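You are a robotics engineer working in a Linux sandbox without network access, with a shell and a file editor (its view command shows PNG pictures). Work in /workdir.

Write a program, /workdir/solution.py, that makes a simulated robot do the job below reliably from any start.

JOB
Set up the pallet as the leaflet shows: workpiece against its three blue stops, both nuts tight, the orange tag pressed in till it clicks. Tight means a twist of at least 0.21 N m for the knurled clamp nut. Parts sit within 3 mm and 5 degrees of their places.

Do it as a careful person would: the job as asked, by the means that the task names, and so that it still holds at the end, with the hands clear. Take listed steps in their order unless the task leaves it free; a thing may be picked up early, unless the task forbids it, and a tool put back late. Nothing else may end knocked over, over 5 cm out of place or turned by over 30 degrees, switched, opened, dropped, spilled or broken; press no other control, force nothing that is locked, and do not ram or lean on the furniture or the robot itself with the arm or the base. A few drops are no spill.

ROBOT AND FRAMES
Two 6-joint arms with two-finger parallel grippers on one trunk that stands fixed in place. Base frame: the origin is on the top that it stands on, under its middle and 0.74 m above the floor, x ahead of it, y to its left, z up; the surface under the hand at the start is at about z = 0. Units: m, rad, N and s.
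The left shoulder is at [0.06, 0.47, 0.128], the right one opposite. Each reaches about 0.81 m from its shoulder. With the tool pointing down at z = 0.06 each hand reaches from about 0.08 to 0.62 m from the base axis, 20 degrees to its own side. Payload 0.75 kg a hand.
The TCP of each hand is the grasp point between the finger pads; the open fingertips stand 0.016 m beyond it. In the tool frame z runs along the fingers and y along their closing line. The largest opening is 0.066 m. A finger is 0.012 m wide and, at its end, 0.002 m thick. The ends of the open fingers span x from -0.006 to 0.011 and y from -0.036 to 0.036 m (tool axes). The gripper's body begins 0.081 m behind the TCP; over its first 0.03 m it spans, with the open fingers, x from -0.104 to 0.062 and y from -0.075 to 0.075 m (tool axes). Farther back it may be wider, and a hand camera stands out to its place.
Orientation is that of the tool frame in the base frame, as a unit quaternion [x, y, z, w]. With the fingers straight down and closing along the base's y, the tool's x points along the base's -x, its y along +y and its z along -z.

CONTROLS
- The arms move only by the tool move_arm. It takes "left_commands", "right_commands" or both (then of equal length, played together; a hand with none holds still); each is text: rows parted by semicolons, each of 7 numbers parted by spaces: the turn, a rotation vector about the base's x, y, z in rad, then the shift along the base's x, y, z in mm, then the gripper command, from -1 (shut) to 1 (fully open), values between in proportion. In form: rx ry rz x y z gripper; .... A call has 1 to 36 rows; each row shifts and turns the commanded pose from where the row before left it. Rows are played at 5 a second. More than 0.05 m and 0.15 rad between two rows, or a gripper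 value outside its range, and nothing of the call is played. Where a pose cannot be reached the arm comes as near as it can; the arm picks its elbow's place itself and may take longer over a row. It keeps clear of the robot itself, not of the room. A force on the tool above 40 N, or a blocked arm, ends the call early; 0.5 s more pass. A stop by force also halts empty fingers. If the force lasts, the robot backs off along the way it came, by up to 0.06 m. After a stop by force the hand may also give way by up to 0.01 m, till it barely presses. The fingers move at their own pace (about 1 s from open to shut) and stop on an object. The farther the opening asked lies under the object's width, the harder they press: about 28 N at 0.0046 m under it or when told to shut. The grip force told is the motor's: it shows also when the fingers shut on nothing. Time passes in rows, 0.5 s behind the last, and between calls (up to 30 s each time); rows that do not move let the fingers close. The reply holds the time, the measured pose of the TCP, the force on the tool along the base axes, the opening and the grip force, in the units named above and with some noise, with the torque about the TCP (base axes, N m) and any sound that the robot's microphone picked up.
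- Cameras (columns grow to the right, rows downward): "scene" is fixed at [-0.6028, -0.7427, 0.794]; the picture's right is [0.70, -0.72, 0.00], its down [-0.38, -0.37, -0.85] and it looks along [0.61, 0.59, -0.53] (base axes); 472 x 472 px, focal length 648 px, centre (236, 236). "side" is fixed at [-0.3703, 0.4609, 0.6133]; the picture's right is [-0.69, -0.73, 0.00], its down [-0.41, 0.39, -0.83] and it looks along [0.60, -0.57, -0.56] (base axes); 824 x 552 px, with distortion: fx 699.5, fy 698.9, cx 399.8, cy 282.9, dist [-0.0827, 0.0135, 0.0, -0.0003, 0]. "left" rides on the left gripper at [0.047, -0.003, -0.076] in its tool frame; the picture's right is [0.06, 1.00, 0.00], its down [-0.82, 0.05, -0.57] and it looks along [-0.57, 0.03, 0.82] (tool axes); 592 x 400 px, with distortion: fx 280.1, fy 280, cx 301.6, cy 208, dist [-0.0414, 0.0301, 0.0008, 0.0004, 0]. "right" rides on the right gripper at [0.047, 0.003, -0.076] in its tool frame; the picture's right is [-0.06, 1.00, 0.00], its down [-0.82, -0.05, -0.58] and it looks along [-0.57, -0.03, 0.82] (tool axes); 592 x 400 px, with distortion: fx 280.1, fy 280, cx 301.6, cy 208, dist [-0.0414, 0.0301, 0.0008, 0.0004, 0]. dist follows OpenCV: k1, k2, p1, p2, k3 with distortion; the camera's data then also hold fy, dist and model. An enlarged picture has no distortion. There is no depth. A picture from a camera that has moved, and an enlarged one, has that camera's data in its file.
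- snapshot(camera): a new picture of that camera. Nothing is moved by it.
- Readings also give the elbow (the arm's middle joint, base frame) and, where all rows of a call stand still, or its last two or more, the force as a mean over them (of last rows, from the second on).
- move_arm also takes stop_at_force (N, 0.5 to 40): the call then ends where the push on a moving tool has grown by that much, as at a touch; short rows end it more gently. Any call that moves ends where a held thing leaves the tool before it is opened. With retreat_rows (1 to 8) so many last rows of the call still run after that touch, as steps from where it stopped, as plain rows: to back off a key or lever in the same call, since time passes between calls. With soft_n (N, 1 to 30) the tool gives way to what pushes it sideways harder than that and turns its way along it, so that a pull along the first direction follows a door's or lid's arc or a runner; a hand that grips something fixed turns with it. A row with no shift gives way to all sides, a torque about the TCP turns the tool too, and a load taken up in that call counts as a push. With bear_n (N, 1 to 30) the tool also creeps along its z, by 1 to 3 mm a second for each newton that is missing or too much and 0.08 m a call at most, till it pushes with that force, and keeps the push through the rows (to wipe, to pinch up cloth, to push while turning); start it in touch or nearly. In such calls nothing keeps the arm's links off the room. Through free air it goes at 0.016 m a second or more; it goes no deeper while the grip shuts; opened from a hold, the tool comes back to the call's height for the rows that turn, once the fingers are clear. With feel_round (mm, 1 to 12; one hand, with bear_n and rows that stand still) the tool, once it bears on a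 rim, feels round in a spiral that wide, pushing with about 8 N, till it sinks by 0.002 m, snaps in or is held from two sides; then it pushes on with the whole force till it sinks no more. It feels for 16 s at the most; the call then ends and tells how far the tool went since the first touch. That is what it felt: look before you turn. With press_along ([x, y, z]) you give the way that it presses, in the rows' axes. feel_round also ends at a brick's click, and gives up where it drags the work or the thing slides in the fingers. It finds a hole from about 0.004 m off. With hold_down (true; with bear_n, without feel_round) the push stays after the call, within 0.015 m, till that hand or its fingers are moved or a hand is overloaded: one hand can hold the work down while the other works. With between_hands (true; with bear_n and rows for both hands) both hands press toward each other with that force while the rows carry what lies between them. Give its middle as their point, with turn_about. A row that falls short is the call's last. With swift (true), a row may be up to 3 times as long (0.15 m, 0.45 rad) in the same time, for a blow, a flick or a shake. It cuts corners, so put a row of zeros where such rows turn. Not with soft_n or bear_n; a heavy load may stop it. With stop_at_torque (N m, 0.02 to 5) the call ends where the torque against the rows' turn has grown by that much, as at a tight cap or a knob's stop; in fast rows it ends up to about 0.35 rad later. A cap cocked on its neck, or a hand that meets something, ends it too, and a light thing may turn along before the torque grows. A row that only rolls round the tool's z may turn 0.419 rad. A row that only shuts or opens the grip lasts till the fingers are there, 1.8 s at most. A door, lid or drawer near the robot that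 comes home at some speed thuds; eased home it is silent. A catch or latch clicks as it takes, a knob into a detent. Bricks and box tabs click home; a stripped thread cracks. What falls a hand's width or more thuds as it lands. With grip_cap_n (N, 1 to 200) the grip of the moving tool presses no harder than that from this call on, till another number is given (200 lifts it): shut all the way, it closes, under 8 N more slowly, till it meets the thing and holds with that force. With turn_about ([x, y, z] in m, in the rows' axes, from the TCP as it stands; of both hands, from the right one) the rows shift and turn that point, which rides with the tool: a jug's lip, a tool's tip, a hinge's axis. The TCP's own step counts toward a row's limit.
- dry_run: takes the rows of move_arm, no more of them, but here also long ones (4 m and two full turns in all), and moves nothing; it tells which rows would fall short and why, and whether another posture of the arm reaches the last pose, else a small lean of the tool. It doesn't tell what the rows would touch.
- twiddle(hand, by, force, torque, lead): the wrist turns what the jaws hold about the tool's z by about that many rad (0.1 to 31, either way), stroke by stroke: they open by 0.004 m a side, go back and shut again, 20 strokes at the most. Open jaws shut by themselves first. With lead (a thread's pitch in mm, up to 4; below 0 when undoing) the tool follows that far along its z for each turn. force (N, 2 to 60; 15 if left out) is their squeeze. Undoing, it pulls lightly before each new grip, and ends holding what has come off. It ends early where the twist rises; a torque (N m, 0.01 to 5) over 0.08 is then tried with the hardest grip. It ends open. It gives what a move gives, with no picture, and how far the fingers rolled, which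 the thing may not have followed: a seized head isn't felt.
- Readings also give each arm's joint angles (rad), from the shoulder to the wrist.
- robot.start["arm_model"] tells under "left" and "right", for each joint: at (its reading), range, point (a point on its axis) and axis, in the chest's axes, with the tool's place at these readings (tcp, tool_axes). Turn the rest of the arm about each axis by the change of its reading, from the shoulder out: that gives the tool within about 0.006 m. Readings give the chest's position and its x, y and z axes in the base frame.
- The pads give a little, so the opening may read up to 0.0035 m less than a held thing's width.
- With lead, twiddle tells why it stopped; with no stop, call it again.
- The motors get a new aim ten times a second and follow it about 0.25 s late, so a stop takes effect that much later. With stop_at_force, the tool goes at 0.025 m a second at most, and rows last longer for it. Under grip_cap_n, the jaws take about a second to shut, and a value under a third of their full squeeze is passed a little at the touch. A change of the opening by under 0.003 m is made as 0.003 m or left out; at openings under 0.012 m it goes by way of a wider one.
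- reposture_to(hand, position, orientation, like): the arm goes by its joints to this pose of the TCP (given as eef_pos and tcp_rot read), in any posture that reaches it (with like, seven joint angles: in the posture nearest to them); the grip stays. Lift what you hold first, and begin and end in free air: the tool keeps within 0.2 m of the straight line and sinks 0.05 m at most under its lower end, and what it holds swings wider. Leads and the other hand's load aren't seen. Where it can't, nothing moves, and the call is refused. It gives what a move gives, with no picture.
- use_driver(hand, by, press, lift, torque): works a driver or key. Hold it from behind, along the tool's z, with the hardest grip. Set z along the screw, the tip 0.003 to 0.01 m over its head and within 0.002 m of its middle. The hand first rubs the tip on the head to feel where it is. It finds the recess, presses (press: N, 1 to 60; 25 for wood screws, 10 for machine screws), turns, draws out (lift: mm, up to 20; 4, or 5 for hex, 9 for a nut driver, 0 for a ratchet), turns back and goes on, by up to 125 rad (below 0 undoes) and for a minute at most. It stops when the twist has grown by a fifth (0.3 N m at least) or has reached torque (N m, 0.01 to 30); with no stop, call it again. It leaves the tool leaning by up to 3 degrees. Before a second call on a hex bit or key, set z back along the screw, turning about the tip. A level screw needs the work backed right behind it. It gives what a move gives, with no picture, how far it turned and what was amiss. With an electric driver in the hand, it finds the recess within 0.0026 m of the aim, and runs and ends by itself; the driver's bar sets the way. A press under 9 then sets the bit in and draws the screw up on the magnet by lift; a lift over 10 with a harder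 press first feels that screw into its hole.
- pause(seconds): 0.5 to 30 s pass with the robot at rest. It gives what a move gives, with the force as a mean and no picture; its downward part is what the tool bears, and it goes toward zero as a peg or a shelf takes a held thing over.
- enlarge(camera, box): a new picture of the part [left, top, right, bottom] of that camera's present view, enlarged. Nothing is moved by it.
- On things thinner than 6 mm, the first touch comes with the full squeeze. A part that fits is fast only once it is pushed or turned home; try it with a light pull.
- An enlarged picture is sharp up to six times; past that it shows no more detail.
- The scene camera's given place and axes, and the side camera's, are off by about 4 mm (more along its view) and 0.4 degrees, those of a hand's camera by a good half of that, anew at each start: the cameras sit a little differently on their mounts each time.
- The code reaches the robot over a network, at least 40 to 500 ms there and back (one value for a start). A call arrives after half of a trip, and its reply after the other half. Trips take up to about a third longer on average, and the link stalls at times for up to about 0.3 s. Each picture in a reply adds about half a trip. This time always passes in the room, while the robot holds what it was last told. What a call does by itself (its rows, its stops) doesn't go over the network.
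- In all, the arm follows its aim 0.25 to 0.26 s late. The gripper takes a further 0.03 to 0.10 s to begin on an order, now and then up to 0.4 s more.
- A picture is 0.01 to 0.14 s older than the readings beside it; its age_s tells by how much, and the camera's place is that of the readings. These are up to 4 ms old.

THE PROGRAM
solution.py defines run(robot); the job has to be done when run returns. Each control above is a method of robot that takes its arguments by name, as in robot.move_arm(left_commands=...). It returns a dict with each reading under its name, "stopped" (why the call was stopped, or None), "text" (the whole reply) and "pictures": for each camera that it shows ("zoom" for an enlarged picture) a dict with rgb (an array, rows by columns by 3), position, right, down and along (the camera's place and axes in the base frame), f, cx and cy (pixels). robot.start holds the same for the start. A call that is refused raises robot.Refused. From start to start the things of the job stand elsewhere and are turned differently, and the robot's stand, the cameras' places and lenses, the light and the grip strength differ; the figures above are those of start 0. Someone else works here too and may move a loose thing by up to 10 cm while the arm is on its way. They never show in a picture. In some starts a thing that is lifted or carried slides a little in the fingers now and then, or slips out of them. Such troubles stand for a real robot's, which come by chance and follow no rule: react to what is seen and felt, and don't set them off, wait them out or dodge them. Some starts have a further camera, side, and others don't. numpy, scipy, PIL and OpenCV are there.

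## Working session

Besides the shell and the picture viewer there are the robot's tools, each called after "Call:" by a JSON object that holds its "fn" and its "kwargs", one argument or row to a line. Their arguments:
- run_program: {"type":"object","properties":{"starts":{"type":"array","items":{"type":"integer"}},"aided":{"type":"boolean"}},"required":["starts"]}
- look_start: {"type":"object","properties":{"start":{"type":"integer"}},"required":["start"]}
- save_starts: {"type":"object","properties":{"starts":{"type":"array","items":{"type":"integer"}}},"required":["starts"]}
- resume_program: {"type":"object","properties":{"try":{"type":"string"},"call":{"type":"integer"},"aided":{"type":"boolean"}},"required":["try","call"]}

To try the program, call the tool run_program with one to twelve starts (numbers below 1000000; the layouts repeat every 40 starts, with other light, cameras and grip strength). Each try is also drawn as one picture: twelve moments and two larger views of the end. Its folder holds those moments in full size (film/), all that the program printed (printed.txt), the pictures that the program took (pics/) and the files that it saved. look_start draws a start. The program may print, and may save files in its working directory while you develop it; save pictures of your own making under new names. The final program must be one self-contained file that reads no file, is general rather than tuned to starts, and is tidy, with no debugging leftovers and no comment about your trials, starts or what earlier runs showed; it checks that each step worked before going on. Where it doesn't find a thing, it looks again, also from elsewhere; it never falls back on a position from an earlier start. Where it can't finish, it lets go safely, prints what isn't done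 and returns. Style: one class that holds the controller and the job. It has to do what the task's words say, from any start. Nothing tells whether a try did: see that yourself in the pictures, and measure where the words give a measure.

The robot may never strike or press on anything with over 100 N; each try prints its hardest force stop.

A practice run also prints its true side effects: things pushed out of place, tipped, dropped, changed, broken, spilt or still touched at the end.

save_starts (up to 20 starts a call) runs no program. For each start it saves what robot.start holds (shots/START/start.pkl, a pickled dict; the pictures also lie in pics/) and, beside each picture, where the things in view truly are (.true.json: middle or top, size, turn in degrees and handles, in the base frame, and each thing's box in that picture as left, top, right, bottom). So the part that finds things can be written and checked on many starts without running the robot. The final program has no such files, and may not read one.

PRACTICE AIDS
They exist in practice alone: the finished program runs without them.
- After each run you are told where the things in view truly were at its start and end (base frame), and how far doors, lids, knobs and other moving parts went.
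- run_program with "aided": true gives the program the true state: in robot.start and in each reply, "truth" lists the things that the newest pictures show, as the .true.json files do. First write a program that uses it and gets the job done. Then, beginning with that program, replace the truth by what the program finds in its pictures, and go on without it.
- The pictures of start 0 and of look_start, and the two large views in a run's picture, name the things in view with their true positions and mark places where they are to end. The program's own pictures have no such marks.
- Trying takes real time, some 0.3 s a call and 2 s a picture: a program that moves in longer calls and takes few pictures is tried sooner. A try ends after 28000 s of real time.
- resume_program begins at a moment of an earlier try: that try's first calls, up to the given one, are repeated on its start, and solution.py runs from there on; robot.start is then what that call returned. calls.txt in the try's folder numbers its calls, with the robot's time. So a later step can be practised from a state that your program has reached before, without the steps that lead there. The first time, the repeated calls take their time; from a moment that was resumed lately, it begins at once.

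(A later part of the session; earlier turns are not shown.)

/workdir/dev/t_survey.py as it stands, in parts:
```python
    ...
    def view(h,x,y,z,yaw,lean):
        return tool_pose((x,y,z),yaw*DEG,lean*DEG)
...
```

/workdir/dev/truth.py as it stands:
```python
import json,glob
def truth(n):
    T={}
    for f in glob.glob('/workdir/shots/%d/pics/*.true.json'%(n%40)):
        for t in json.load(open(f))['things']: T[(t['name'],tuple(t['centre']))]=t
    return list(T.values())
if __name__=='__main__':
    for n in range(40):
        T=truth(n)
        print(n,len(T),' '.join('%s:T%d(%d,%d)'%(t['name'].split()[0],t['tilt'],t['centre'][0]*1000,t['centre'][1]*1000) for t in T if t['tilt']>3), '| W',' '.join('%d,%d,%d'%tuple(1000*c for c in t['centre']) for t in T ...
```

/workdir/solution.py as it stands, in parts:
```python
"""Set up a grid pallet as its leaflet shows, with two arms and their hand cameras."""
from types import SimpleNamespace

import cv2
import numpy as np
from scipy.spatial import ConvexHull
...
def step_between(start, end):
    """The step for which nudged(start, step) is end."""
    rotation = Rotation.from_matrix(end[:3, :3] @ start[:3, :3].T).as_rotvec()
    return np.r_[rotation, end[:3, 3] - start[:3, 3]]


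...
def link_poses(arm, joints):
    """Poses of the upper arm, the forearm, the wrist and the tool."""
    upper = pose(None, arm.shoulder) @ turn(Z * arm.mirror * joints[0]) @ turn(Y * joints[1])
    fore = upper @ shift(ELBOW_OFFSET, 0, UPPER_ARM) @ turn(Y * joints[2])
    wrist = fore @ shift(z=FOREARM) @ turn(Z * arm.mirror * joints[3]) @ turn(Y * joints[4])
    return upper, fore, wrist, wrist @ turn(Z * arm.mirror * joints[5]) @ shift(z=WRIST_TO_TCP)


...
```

View /tmp/c.png

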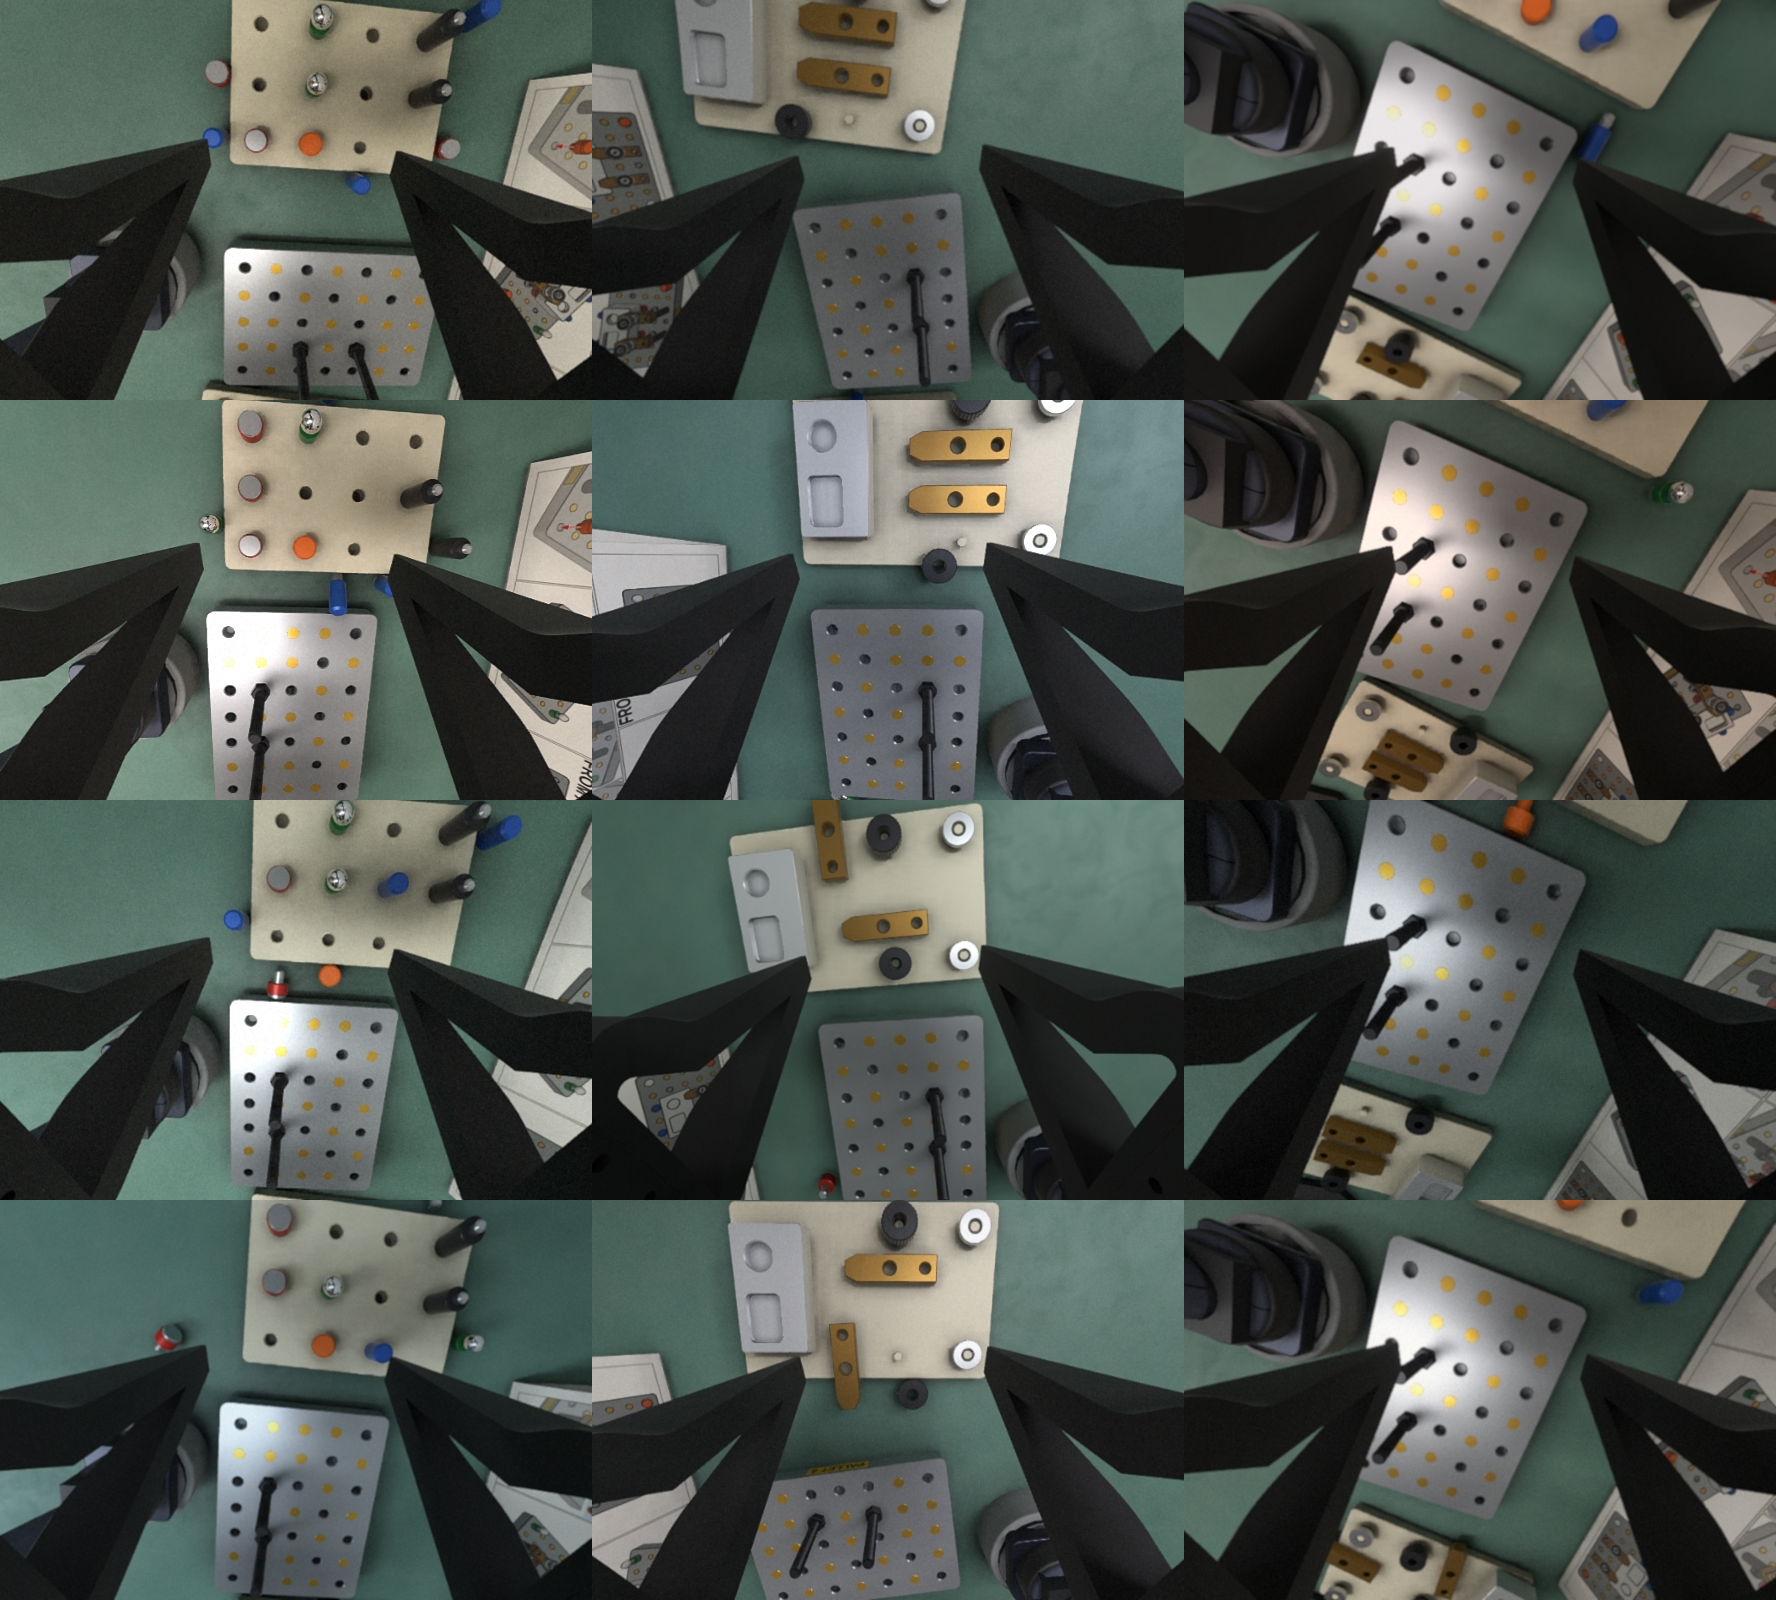

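```bash
cd /workdir; cat > /tmp/s.py <<'E'
import pickle,numpy as np,cv2
for s in [0,1,2,3,5,7,8,11,15,18,23,29]:
    L=pickle.load(open('runs/009_start%d/log.pkl'%s,'rb'))
    for h in('left','right'):
        o=[]
        for t,r in L:
            if h in r['pictures']:
                im=cv2.GaussianBlur(r['pictures'][h]['rgb'].astype('f4'),(0,0),2); m=(im[...,1]>im[...,0]*1.08)&(im[...,1]>45)&(im[...,1]>im[...,2]*.9)
                c=np.median(im[m],0); f=np.median(im[330:390,60:110].reshape(-1,3),0)
                o.append('%3d(%.2f %.2f)f%d'%(c[1],c[0]/c[1],c[2]/c[1],f[1]))
        print(s,h[0],' '.join(o))
E
python3 /tmp/s.py
```

```text
0 l  88(0.78 0.85)f17 103(0.79 0.86)f22 106(0.79 0.87)f20  87(0.79 0.86)f20  76(0.78 0.85)f11  90(0.79 0.86)f13
0 r  91(0.77 0.86)f20 109(0.77 0.86)f24 105(0.77 0.86)f25  89(0.77 0.86)f22  83(0.77 0.86)f18  94(0.78 0.86)f20
1 l  88(0.78 0.94)f16  91(0.78 0.94)f18  92(0.78 0.94)f16  75(0.78 0.93)f16  80(0.78 0.93)f15  80(0.77 0.93)f15
1 r  81(0.74 0.89)f21  86(0.76 0.90)f21  93(0.76 0.91)f22  80(0.74 0.89)f22  83(0.75 0.90)f19  89(0.75 0.90)f21
2 l 100(0.80 0.89)f21  96(0.79 0.89)f20 108(0.79 0.89)f22  89(0.79 0.88)f21  78(0.80 0.88)f13  82(0.80 0.88)f14
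2 r  97(0.82 0.83)f22 110(0.82 0.83)f23 119(0.84 0.84)f22  91(0.82 0.82)f23  98(0.82 0.83)f22  88(0.82 0.82)f18
3 l  94(0.80 0.88)f21 101(0.80 0.88)f23 119(0.79 0.88)f26  89(0.79 0.87)f20  85(0.79 0.87)f17  86(0.79 0.87)f14
3 r 101(0.78 0.88)f26 139(0.80 0.89)f37 126(0.80 0.89)f30 100(0.79 0.88)f30  99(0.79 0.88)f26  99(0.79 0.88)f23
5 l  90(0.76 0.95)f19  92(0.77 0.96)f20 106(0.77 0.96)f22  80(0.77 0.96)f17  77(0.76 0.95)f14  82(0.76 0.95)f11
5 r  91(0.74 0.96)f25 106(0.74 0.96)f28 103(0.74 0.95)f28  97(0.74 0.96)f28  92(0.75 0.96)f25  97(0.75 0.96)f28
7 l  72(0.82 0.85)f12  80(0.83 0.86)f15  89(0.83 0.86)f15  71(0.82 0.85)f14  71(0.82 0.85)f10  67(0.81 0.85)f7
7 r  97(0.75 0.90)f22  89(0.75 0.90)f17  95(0.76 0.90)f18  90(0.76 0.90)f23  82(0.76 0.90)f16  85(0.76 0.90)f17
8 l 105(0.74 0.90)f22 111(0.73 0.90)f25 109(0.74 0.90)f23 106(0.74 0.90)f24  95(0.74 0.89)f17 106(0.74 0.90)f18
8 r  97(0.74 0.89)f21 104(0.75 0.89)f21 109(0.75 0.89)f22  98(0.74 0.88)f23  98(0.75 0.89)f20  90(0.74 0.89)f18
11 l  90(0.73 0.93)f16  97(0.72 0.93)f19  97(0.73 0.93)f17  94(0.73 0.93)f18  71(0.74 0.93)f13  78(0.73 0.92)f11
11 r  91(0.74 0.90)f16  96(0.73 0.90)f15  95(0.73 0.90)f15  92(0.73 0.90)f18  89(0.73 0.90)f16  94(0.74 0.90)f19
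15 l  73(0.74 0.90)f13  77(0.73 0.90)f14  81(0.74 0.90)f14  73(0.73 0.89)f15  68(0.73 0.89)f9  70(0.73 0.90)f7
15 r  84(0.73 0.90)f20 100(0.74 0.90)f23 100(0.74 0.90)f24  75(0.74 0.90)f21  86(0.76 0.91)f20  81(0.73 0.90)f19
18 l  90(0.71 0.95)f18  93(0.71 0.96)f19  99(0.75 0.97)f18  81(0.71 0.94)f18  93(0.73 0.96)f17  98(0.75 0.97)f15
18 r 116(0.75 0.96)f34 129(0.76 0.96)f32 122(0.76 0.97)f29 105(0.75 0.96)f32 103(0.75 0.96)f28 103(0.75 0.96)f28
23 l  78(0.76 0.91)f14  76(0.77 0.92)f13  90(0.78 0.93)f15  72(0.78 0.92)f15  72(0.78 0.92)f10  75(0.78 0.92)f9
23 r 102(0.75 0.92)f26 100(0.75 0.92)f24 103(0.75 0.92)f26  99(0.76 0.92)f28  96(0.76 0.92)f24  91(0.76 0.92)f18
29 l  84(0.76 0.89)f16  80(0.76 0.89)f15  88(0.77 0.89)f17  79(0.77 0.89)f15  76(0.79 0.90)f12  76(0.77 0.89)f11
29 r  94(0.75 0.90)f25  90(0.76 0.90)f21 102(0.77 0.91)f23  84(0.75 0.90)f23  81(0.77 0.90)f19  91(0.76 0.90)f22
```

```bash
cd /workdir; cp src/m1_geom.py dev/old_m1.py; cat > src/m1_geom.py <<'E'
"""Set up a grid pallet as its leaflet shows, with two arms and their hand cameras.

Lengths are in millimetres and angles in radians. Poses are 4 x 4 matrices; most helpers also
take stacks of them.
"""
from functools import lru_cache
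from types import SimpleNamespace as Record

import cv2
import numpy as np
from scipy.spatial import ConvexHull
from scipy.spatial.transform import Rotation

DEG = np.pi / 180
X, Y, Z = np.eye(3)
norm = np.linalg.norm


# ---------------------------------------------------------------- poses

def pose(rotation, position):
    shape = np.broadcast_shapes(np.shape(rotation)[:-2], np.shape(position)[:-1])
    result = np.tile(np.eye(4), shape + (1, 1))
    result[..., :3, :3], result[..., :3, 3] = rotation, position
    return result


def shift(vector):
    return pose(np.eye(3), vector)


def turn(vector):
    rotation = Rotation.from_rotvec(np.reshape(vector, (-1, 3))).as_matrix()
    return pose(rotation.reshape(np.shape(vector) + (3,)), np.zeros(3))


def about(axis, angle):
    return turn(np.multiply.outer(angle, axis))


def along(axis, length):
    return shift(np.multiply.outer(length, axis))


def inverse(frame):
    back = np.swapaxes(frame[..., :3, :3], -1, -2)
    return pose(back, -(back @ frame[..., :3, 3:])[..., 0])


def carry(frame, points):
    """One point or rows of points, taken from the frame's axes into the outer ones."""
    if np.ndim(points) == 1:
        return frame[..., :3, :3] @ points + frame[..., :3, 3]
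    return points @ np.swapaxes(frame[..., :3, :3], -1, -2) + frame[..., None, :3, 3]


def nudged(frame, step):
    """The frame, turned about its origin by step[:3] and shifted by step[3:], in outer axes."""
    return pose(turn(step[..., :3])[..., :3, :3] @ frame[..., :3, :3],
                frame[..., :3, 3] + step[..., 3:])


def step_between(start, end):
    """The step for which nudged(start, step) is end."""
    rotation = end[..., :3, :3] @ np.swapaxes(start[..., :3, :3], -1, -2)
    vector = Rotation.from_matrix(rotation.reshape(-1, 3, 3)).as_rotvec()
    return np.concatenate([vector.reshape(rotation.shape[:-1]),
                           end[..., :3, 3] - start[..., :3, 3]], axis=-1)


def raised(frame, height):
    return along(Z, height) @ frame


def unit(vector):
    return vector / (norm(vector, axis=-1, keepdims=True) + 1e-12)


def angle_between(a, b):
    return np.arctan2(norm(np.cross(a, b), axis=-1), np.sum(a * b, axis=-1))


def swung(frame, direction):
    """The frame, turned about its origin the shortest way till its z runs in the direction."""
    axis = frame[:3, 2]
    return nudged(frame, np.r_[unit(np.cross(axis, direction)) * angle_between(axis, direction),
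                               0, 0, 0])


def tool_pose(position, yaw, lean=0.0):
    """Fingers down and the camera looking toward yaw; a lean above 0 lifts the camera."""
    return shift(position) @ about(Z, yaw) @ about(Y, np.pi + np.asarray(lean))


def grid(*ranges):
    """All combinations of the given values, one to a row."""
    return np.stack(np.meshgrid(*ranges, indexing="ij"), axis=-1).reshape(-1, len(ranges))


# ---------------------------------------------------------------- the arms

ELBOW_OFFSET, UPPER_ARM, FOREARM, WRIST_TO_TCP = 59.55, 300.0, 300.0, 199.8


def link_poses(arm, joints):
    """Poses of the upper arm, the forearm, the wrist and the tool."""
    waist, shoulder, elbow, roll, pitch, spin = np.moveaxis(joints, -1, 0)
    upper = shift(arm.shoulder) @ about(Z, arm.mirror * waist) @ about(Y, shoulder)
    fore = upper @ shift([ELBOW_OFFSET, 0, UPPER_ARM]) @ about(Y, elbow)
    wrist = fore @ along(Z, FOREARM) @ about(Z, arm.mirror * roll) @ about(Y, pitch)
    return upper, fore, wrist, wrist @ about(Z, arm.mirror * spin) @ along(Z, WRIST_TO_TCP)


def forward(arm, joints):
    return link_poses(arm, joints)[3]


def joints_for(arm, tool):
    """Joint angles for a tool pose, elbow up and wrist bent down; a far pose stretches the arm."""
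    wrist = tool[..., :3, 3] - tool[..., :3, 2] * WRIST_TO_TCP - arm.shoulder
    upper, bend = np.hypot(ELBOW_OFFSET, UPPER_ARM), np.arctan2(ELBOW_OFFSET, UPPER_ARM)
    reach = np.clip(norm(wrist, axis=-1), 50, upper + FOREARM - 0.1)
    waist = np.arctan2(wrist[..., 1], wrist[..., 0])
    shoulder = (np.arctan2(norm(wrist[..., :2], axis=-1), wrist[..., 2]) - bend
                - np.arccos((upper ** 2 + reach ** 2 - FOREARM ** 2) / (2 * upper * reach)))
    elbow = np.pi + bend - np.arccos((upper ** 2 + FOREARM ** 2 - reach ** 2)
                                     / (2 * upper * FOREARM))
    rest = about(Y, -shoulder - elbow) @ about(Z, -waist) @ tool
    return np.stack([arm.mirror * waist, shoulder, elbow,
                     arm.mirror * np.arctan2(rest[..., 1, 2], rest[..., 0, 2]),
                     np.arccos(np.clip(rest[..., 2, 2], -1, 1)),
                     arm.mirror * np.arctan2(rest[..., 2, 1], -rest[..., 2, 0])], axis=-1)
E
cat > /tmp/s.py <<'E'
import pickle,numpy as np,cv2
Hs=np.zeros((3,400,400))
for s in [0,1,2,3,5,7,8,11,15,18,23,29]:
    L=pickle.load(open('runs/009_start%d/log.pkl'%s,'rb'))
    for t,r in L:
        for h,p in r['pictures'].items():
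            im=cv2.GaussianBlur(p['rgb'].astype('f4'),(0,0),1); m=(im[...,1]>im[...,0]*1.08)&(im[...,1]>45)&(im[...,1]>im[...,2]*.9)
            c=np.median(im[m],0); im=im/c*[76,100,90]
            f=np.log(im+12); a=f[...,0]-f[...,1]; b=f[...,2]-f[...,1]; l=f.max(2)
            g=np.abs(cv2.Laplacian(cv2.GaussianBlur(f,(0,0),1),cv2.CV_32F)).max(2)<.03
            for k,(u,v,ru,rv) in enumerate([(a,b,(-1.5,1.5),(-1.5,1.5)),(a,l,(-1.5,1.5),(2.5,6)),(b,l,(-1.5,1.5),(2.5,6))]):
                Hs[k]+=np.histogram2d(v[g],u[g],400,[rv,ru])[0]
o=[]
for H in Hs:
    im=cv2.applyColorMap(np.clip(np.log1p(H[::-1])*24,0,255).astype('u1'),cv2.COLORMAP_TURBO); im=cv2.resize(im,(600,600))
    for i in range(0,600,100): cv2.line(im,(i,0),(i,600),(90,90,90)); cv2.line(im,(0,i),(600,i),(90,90,90))
    o.append(im)
cv2.imwrite('/tmp/a.png',np.hstack(o))
E
python3 /tmp/s.py
```

```text
Traceback (most recent call last):
  File "/tmp/s.py", line 10, in <module>
    g=np.abs(cv2.Laplacian(cv2.GaussianBlur(f,(0,0),1),cv2.CV_32F)).max(2)<.03
             ~~~~~~~~~~~~~^^^^^^^^^^^^^^^^^^^^^^^^^^^^^^^^^^^^^^^^
cv2.error: OpenCV(4.12.0) /io/opencv/modules/imgproc/src/filter.simd.hpp:3187: error: (-215:Assertion failed) cn == CV_MAT_CN(dstType) && ddepth >= sdepth in function 'getLinearFilter'
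```

View /tmp/a.png

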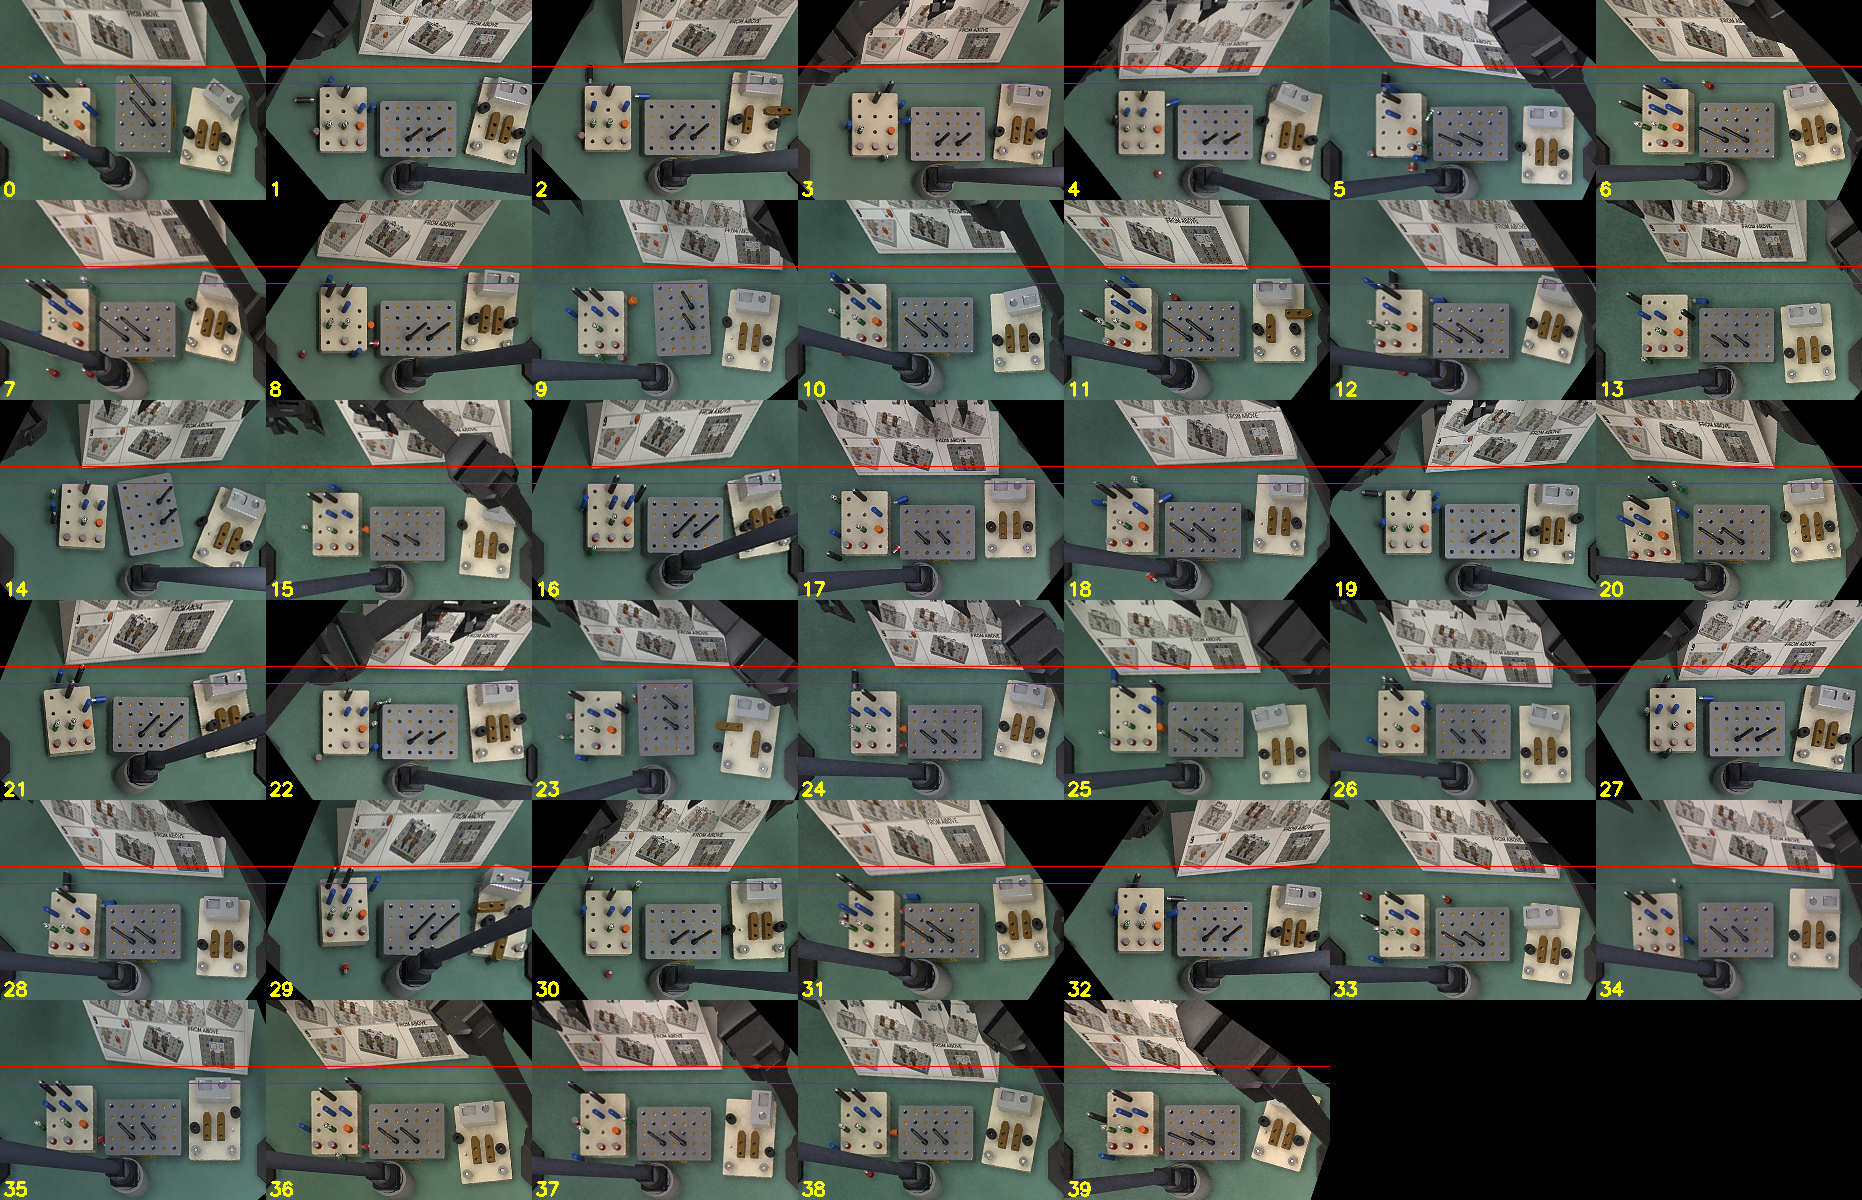

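```bash
cd /workdir; rm -f /tmp/a.png; sed -i 's/cv2.CV_32F/cv2.CV_64F/' /tmp/s.py; python3 /tmp/s.py
```

```text
(no output)
```

View /tmp/a.png

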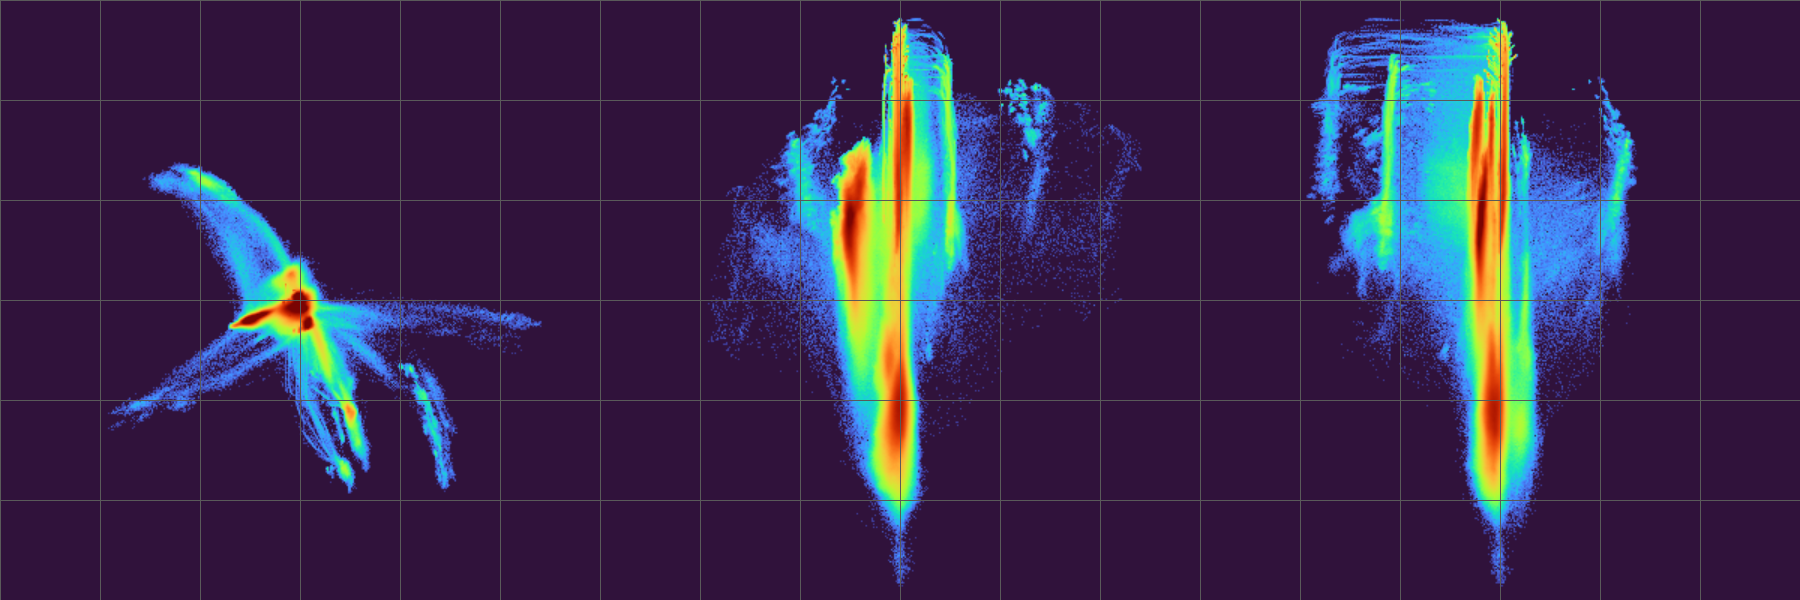

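```bash
cd /workdir; cat > src/m2_shapes.py <<'E'


# ---------------------------------------------------------------- shapes made of convex pieces

TABLE, CREAM, METAL, DIM, BLACK, BLUE, RED, GREEN, ORANGE, BROWN, OTHER, HIDDEN = range(12)
SIGHT_LINES = unit(grid(*[np.linspace(-1, 1, 5)] * 3))
SIGHT_LINES = np.unique(SIGHT_LINES[norm(SIGHT_LINES, axis=1) > 0.5].round(4), axis=0)


def circle(radius, centre=(0, 0), sides=32):
    angles = np.arange(sides) * 2 * np.pi / sides
    return np.c_[np.cos(angles), np.sin(angles)] * radius + centre


def rounded(length, width, radius, centre=(0, 0), sides=20):
    angles = (np.arange(sides) + 0.5) * 2 * np.pi / sides
    ring = np.c_[np.cos(angles), np.sin(angles)]
    return ring * radius + np.sign(ring) * [length / 2 - radius, width / 2 - radius] + centre


def at_height(outline, height):
    return np.c_[outline, np.full(len(outline), height)]


def piece(colour, corners, rough=None):
    """A convex piece. Sight lines and clearances go by its rough corners."""
    rough = np.asarray(corners if rough is None else rough, float)
    centre = (rough.min(axis=0) + rough.max(axis=0)) / 2
    return Record(colour=colour, corners=np.asarray(corners, float), rough=rough, centre=centre,
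                  radius=norm(rough - centre, axis=1).max(),
                  planes=np.unique(ConvexHull(rough).equations.round(3) + 0.0, axis=0))


def turned(colour, profile, centre=(0, 0), sides=32):
    """A piece from the lathe; the profile lists (radius, height)."""
    fine, rough = (np.vstack([at_height(circle(r, centre, n), z) for r, z in profile])
                   for n in (sides, min(sides, 12)))
    return piece(colour, fine, rough)


def slab(colour, outline, bottom, top):
    return piece(colour, np.vstack([at_height(outline, bottom), at_height(outline, top)]))


def box(colour, *spans):
    return piece(colour, grid(*spans))


def mark(colour, outline, height, facing=1, trust=1.0):
    """A patch or the mouth of a hole on a level face; the outline runs counterclockwise."""
    return Record(colour=colour, corners=at_height(outline, height), facing=facing, trust=trust)


def along_lines(starts, ends, spacing):
    """Evenly spread points on lines, and for each the number of its line."""
    counts = np.ceil(norm(ends - starts, axis=1) / spacing).astype(int)
    line = np.repeat(np.arange(len(starts)), counts)
    share = (np.arange(len(line)) - np.repeat(np.cumsum(counts) - counts, counts) + 0.5)
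    return starts[line] + (ends - starts)[line] * (share / counts[line])[:, None], line


def hull_edges(corners):
    """Both ends of each edge and the normals of the two faces that meet there."""
    hull = ConvexHull(corners)
    face, slot = np.nonzero(hull.neighbors > np.arange(len(hull.neighbors))[:, None])
    first, second = hull.equations[face, :3], hull.equations[hull.neighbors[face, slot], :3]
    real = np.sum(first * second, axis=1) < 0.9999
    starts, ends = (corners[hull.simplices[face, (slot + k) % 3]] for k in (1, 2))
    return starts[real], ends[real], first[real], second[real]


def edge_table(pieces, marks, spacing):
    """Points that may lie on an outline: they do where just one of their two faces is in view."""
    rows = []
    for item in pieces + marks:
        if any(item is patch for patch in marks):
            starts, ends = item.corners, np.roll(item.corners, -1, axis=0)
            first = np.tile(Z * item.facing, (len(starts), 1))
            second, outward, trust = first * 0, np.cross(ends - starts, Z), item.trust
        else:
            starts, ends, first, second = hull_edges(item.corners)
            outward, trust = first + second, 0.5 if item.colour in (METAL, CREAM, OTHER) else 1.0
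        points, line = along_lines(starts, ends, spacing)
        length = norm(ends - starts, axis=1) / np.bincount(line)
        rows.append([points, unit(ends - starts)[line], unit(outward)[line], first[line],
                     second[line], np.full(len(line), item.colour), trust * length[line]])
    names = "points", "tangents", "outward", "first", "second", "colours", "weights"
    return Record(**dict(zip(names, map(np.concatenate, zip(*rows)))))


def surface_points(corners, count):
    """Points spread over a hull, with their normals and the area that each stands for."""
    hull = ConvexHull(corners)
    a, b, c = np.moveaxis(corners[hull.simplices], 1, 0)
    areas = np.cumsum(norm(np.cross(b - a, c - a), axis=1) / 2)
    index = np.arange(count) + 0.5
    face = np.searchsorted(areas, index / count * areas[-1])
    u, v = np.sqrt(index * 0.7549 % 1)[:, None], (index * 0.5698 % 1)[:, None]
    points = (1 - u) * a[face] + u * ((1 - v) * b[face] + v * c[face])
    return points, hull.equations[face, :3], np.full(count, areas[-1] / count)


def spot_table(pieces, marks):
    """Coloured spots on a shape, and the area that each shows along each of the sight lines."""
    rows = []
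    for item in pieces:
        if item.colour != OTHER:
            count = int(np.clip(ConvexHull(item.corners).area ** 0.6 * 1.2, 20, 500))
            points, normals, areas = surface_points(item.corners, count)
            for patch in marks:
                ring = patch.corners[:, :2].astype(np.float32)
                covered = [cv2.pointPolygonTest(ring, (x, y), False) > 0 for x, y, _ in points]
                areas[covered & (abs(points[:, 2] - patch.corners[0, 2]) < 0.5)] = 0
            rows.append([points, normals, areas, np.full(count, item.colour)])
    for patch in marks:
        if patch.colour != OTHER:
            middle = patch.corners.mean(axis=0)
            points = middle + 0.6 * (patch.corners[::len(patch.corners) // 4][:4] - middle)
            area = cv2.contourArea(patch.corners[:, :2].astype(np.float32))
            rows.append([points, np.tile(Z * patch.facing, (4, 1)), np.full(4, area),
                         np.full(4, patch.colour)])
    points, normals, areas, colours = map(np.concatenate, zip(*rows))
    shown = np.array([areas * np.maximum(normals @ line, 0)
                      * ~shadowed(pieces, line * 1000, points) for line in SIGHT_LINES])
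    used = shown.max(axis=0) > 0
    return Record(points=points[used], colours=colours[used], shown=shown[:, used])


def shadowed(pieces, eye, points, margin=-0.2):
    """Which points have one of the pieces, grown by the margin, between them and the eye."""
    rays = points - eye
    lengths = norm(rays, axis=1)
    rays = rays / lengths[:, None]
    result = np.zeros(len(points), bool)
    for item in pieces:
        toward = item.centre - eye
        passing = toward @ toward - (rays @ toward) ** 2 < (item.radius + margin + 1) ** 2
        near = np.nonzero(passing & ~result)[0]
        if len(near):
            slope = rays[near] @ item.planes[:, :3].T + 1e-9
            cross = (margin - item.planes[:, 3] - item.planes[:, :3] @ eye) / slope
            enter = np.where(slope < 0, cross, 0).max(axis=1)
            leave = np.where(slope > 0, cross, np.inf).min(axis=1)
            result[near] = enter < np.minimum(leave, lengths[near] - 1)
    return result


def shape(name, pieces, marks=(), spacing=1.0, **traits):
    """A rigid shape with what is needed to see it and to keep clear of it."""
    marks = list(marks)
    rims = [along_lines(*hull_edges(item.rough)[:2], 7.0)[0] for item in pieces]
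    points = np.vstack([item.rough for item in pieces] + rims)
    points = points[np.unique((points / 2.5).round(), axis=0, return_index=True)[1]]
    model = Record(name=name, pieces=pieces, points=points, **traits)
    if spacing:
        model.edges, model.spots = edge_table(pieces, marks, spacing), spot_table(pieces, marks)
    return model
E
cat > src/m3_things.py <<'E'


# ---------------------------------------------------------------- the things of the job

PALLET_TOP, PITCH, STUD_TOP = 20.0, 30.0, 75.0
PALLET_ROWS = ("o.ooo.o", "..S.S..", "..o.o..", ".o.o.o.", "o.o.o.o")  # hole, plug or stud


def site(column, row):
    return np.array([(column - 4) * PITCH, (row - 3) * PITCH])


def pallet_shape():
    pieces, marks = [slab(METAL, rounded(220, 160, 8), -PALLET_TOP, 0)], []
    for row, signs in enumerate(PALLET_ROWS, 1):
        for column, sign in enumerate(signs, 1):
            centre = site(column, row)
            if sign == "S":
                pieces += [turned(BLACK, [(5, 0), (5, STUD_TOP - 1), (4, STUD_TOP)], centre),
                           turned(OTHER, [(8.5, 0), (8.5, 8)], centre)]
            elif sign == "o":
                marks.append(mark(DIM, circle(5.6, centre), 0, trust=0.2))
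            else:
                marks.append(mark(BROWN, circle(5.0, centre), 0, trust=2.0))
    return shape("pallet", pieces, marks, 2.0, colour=METAL)


def tray_shapes():
    holes = grid((-69, -23, 23, 69), (-46, 0, 46))
    rack = shape("pin tray", [slab(CREAM, rounded(180, 134, 6), -21, 0)],
                 [mark(OTHER, circle(5.4, centre), 0) for centre in holes], 2.0,
                 colour=CREAM, height=21.0, holes=holes)
    tray = shape("clamp tray", [slab(CREAM, rounded(230, 140, 6), -13, 0)], (), 2.0,
                 colour=CREAM, height=13.0)
    return rack, tray


def part_shapes():
    def shank(colour=METAL):
        return turned(colour, [(4, -12), (5, -11), (5, 0)])

    sphere = [(8 * np.cos(a), 24 + 8 * np.sin(a)) for a in np.linspace(-80, 80, 9) * DEG]
    nose = np.array([(-39, -11), (28, -11), (39, -5), (39, 5), (28, 11), (-39, 11)])
    return {model.name: model for model in (
        shape("rest pad", [turned(RED, [(10, 0), (10, 10)]),
                           turned(METAL, [(9, 10), (9, 13), (8, 14)]), shank()], colour=RED),
        shape("stop pin", [turned(BLUE, [(8, 0), (8, 30), (6, 32)]), shank()], colour=BLUE),
        shape("datum ball", [turned(GREEN, [(8, 0), (8, 13)]), turned(OTHER, [(3, 13), (3, 17)]),
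                             turned(METAL, sphere), shank()], colour=GREEN),
        shape("heel post", [turned(BLACK, [(9, 0), (9, 38)]),
                            turned(METAL, [(4, 38), (4, 45), (2, 47)]), shank()], colour=BLACK),
        shape("tag", [turned(ORANGE, [(10, 0), (10, 13), (9, 14)]), shank(ORANGE)], colour=ORANGE),
        shape("workpiece", [slab(METAL, rounded(100, 58, 3), 23, 24),
                            slab(OTHER, rounded(100, 58, 3), 0, 23)],
              [mark(OTHER, rounded(38, 28, 4, (-20, 0)), 24), mark(OTHER, circle(11, (25, 0)), 24)],
              colour=METAL),
        shape("strap", [slab(BROWN, nose, 0, 12)],
              [mark(OTHER, circle(6, (0, 0)), 12), mark(OTHER, circle(5, (-30, 0)), 12)],
              colour=BROWN),
        shape("washer", [turned(METAL, [(12, 0), (12, 5)])], [mark(OTHER, circle(5.5), 5)],
              colour=METAL),
        shape("nut", [turned(BLACK, [(14, 6), (14, 18)]), turned(BLACK, [(9, 0), (9, 6)])],
              [mark(OTHER, circle(5), 18)], colour=BLACK))}
E
cat > dev/lib.py <<'E'
import glob,pickle,json,sys,time
for _f in sorted(glob.glob('/workdir/src/m*.py')): exec(compile(open(_f).read(),_f,'exec'))
np.set_printoptions(precision=2,suppress=True,linewidth=200)
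sys.path.insert(0,'/workdir/dev')
from truth import truth
def load_pic(path):
    c=json.load(open(path+'.json')); c['rgb']=cv2.imread(path+'.png')[...,::-1].copy(); return c
def true_pose(t,model):
    z=np.vstack([p.corners for p in model.pieces]); mid=(z.min(0)+z.max(0))/2
    return shift(np.array(t['centre'])*1000)@about(Z,t['yaw']*DEG)@about(Y,t['tilt']*DEG)@shift(-mid)
E
cat > /tmp/s.py <<'E'
exec(open('/workdir/dev/lib.py').read())
t=time.time(); P=pallet_shape(); T=tray_shapes(); S=part_shapes(); print(time.time()-t)
for m in [P,*T,*S.values()]: print(m.name,len(m.points),len(m.edges.points),m.spots.shown.shape,[len(p.planes) for p in m.pieces])
E
python3 /tmp/s.py
```

```text
0.5025496482849121
pallet 784 5040 (98, 848) [22, 26, 14, 26, 14]
pin tray 260 1224 (98, 492) [22]
clamp tray 284 872 (98, 500) [22]
rest pad 212 1312 (98, 157) [14, 26, 26]
stop pin 208 1760 (98, 153) [26, 26]
datum ball 318 2464 (98, 183) [14, 14, 98, 26]
heel post 236 2272 (98, 203) [14, 26, 26]
tag 172 1184 (98, 137) [26, 26]
workpiece 216 1964 (98, 140) [22, 22]
strap 84 552 (98, 206) [8]
washer 60 416 (98, 82) [14]
nut 156 928 (98, 157) [14, 14]
```

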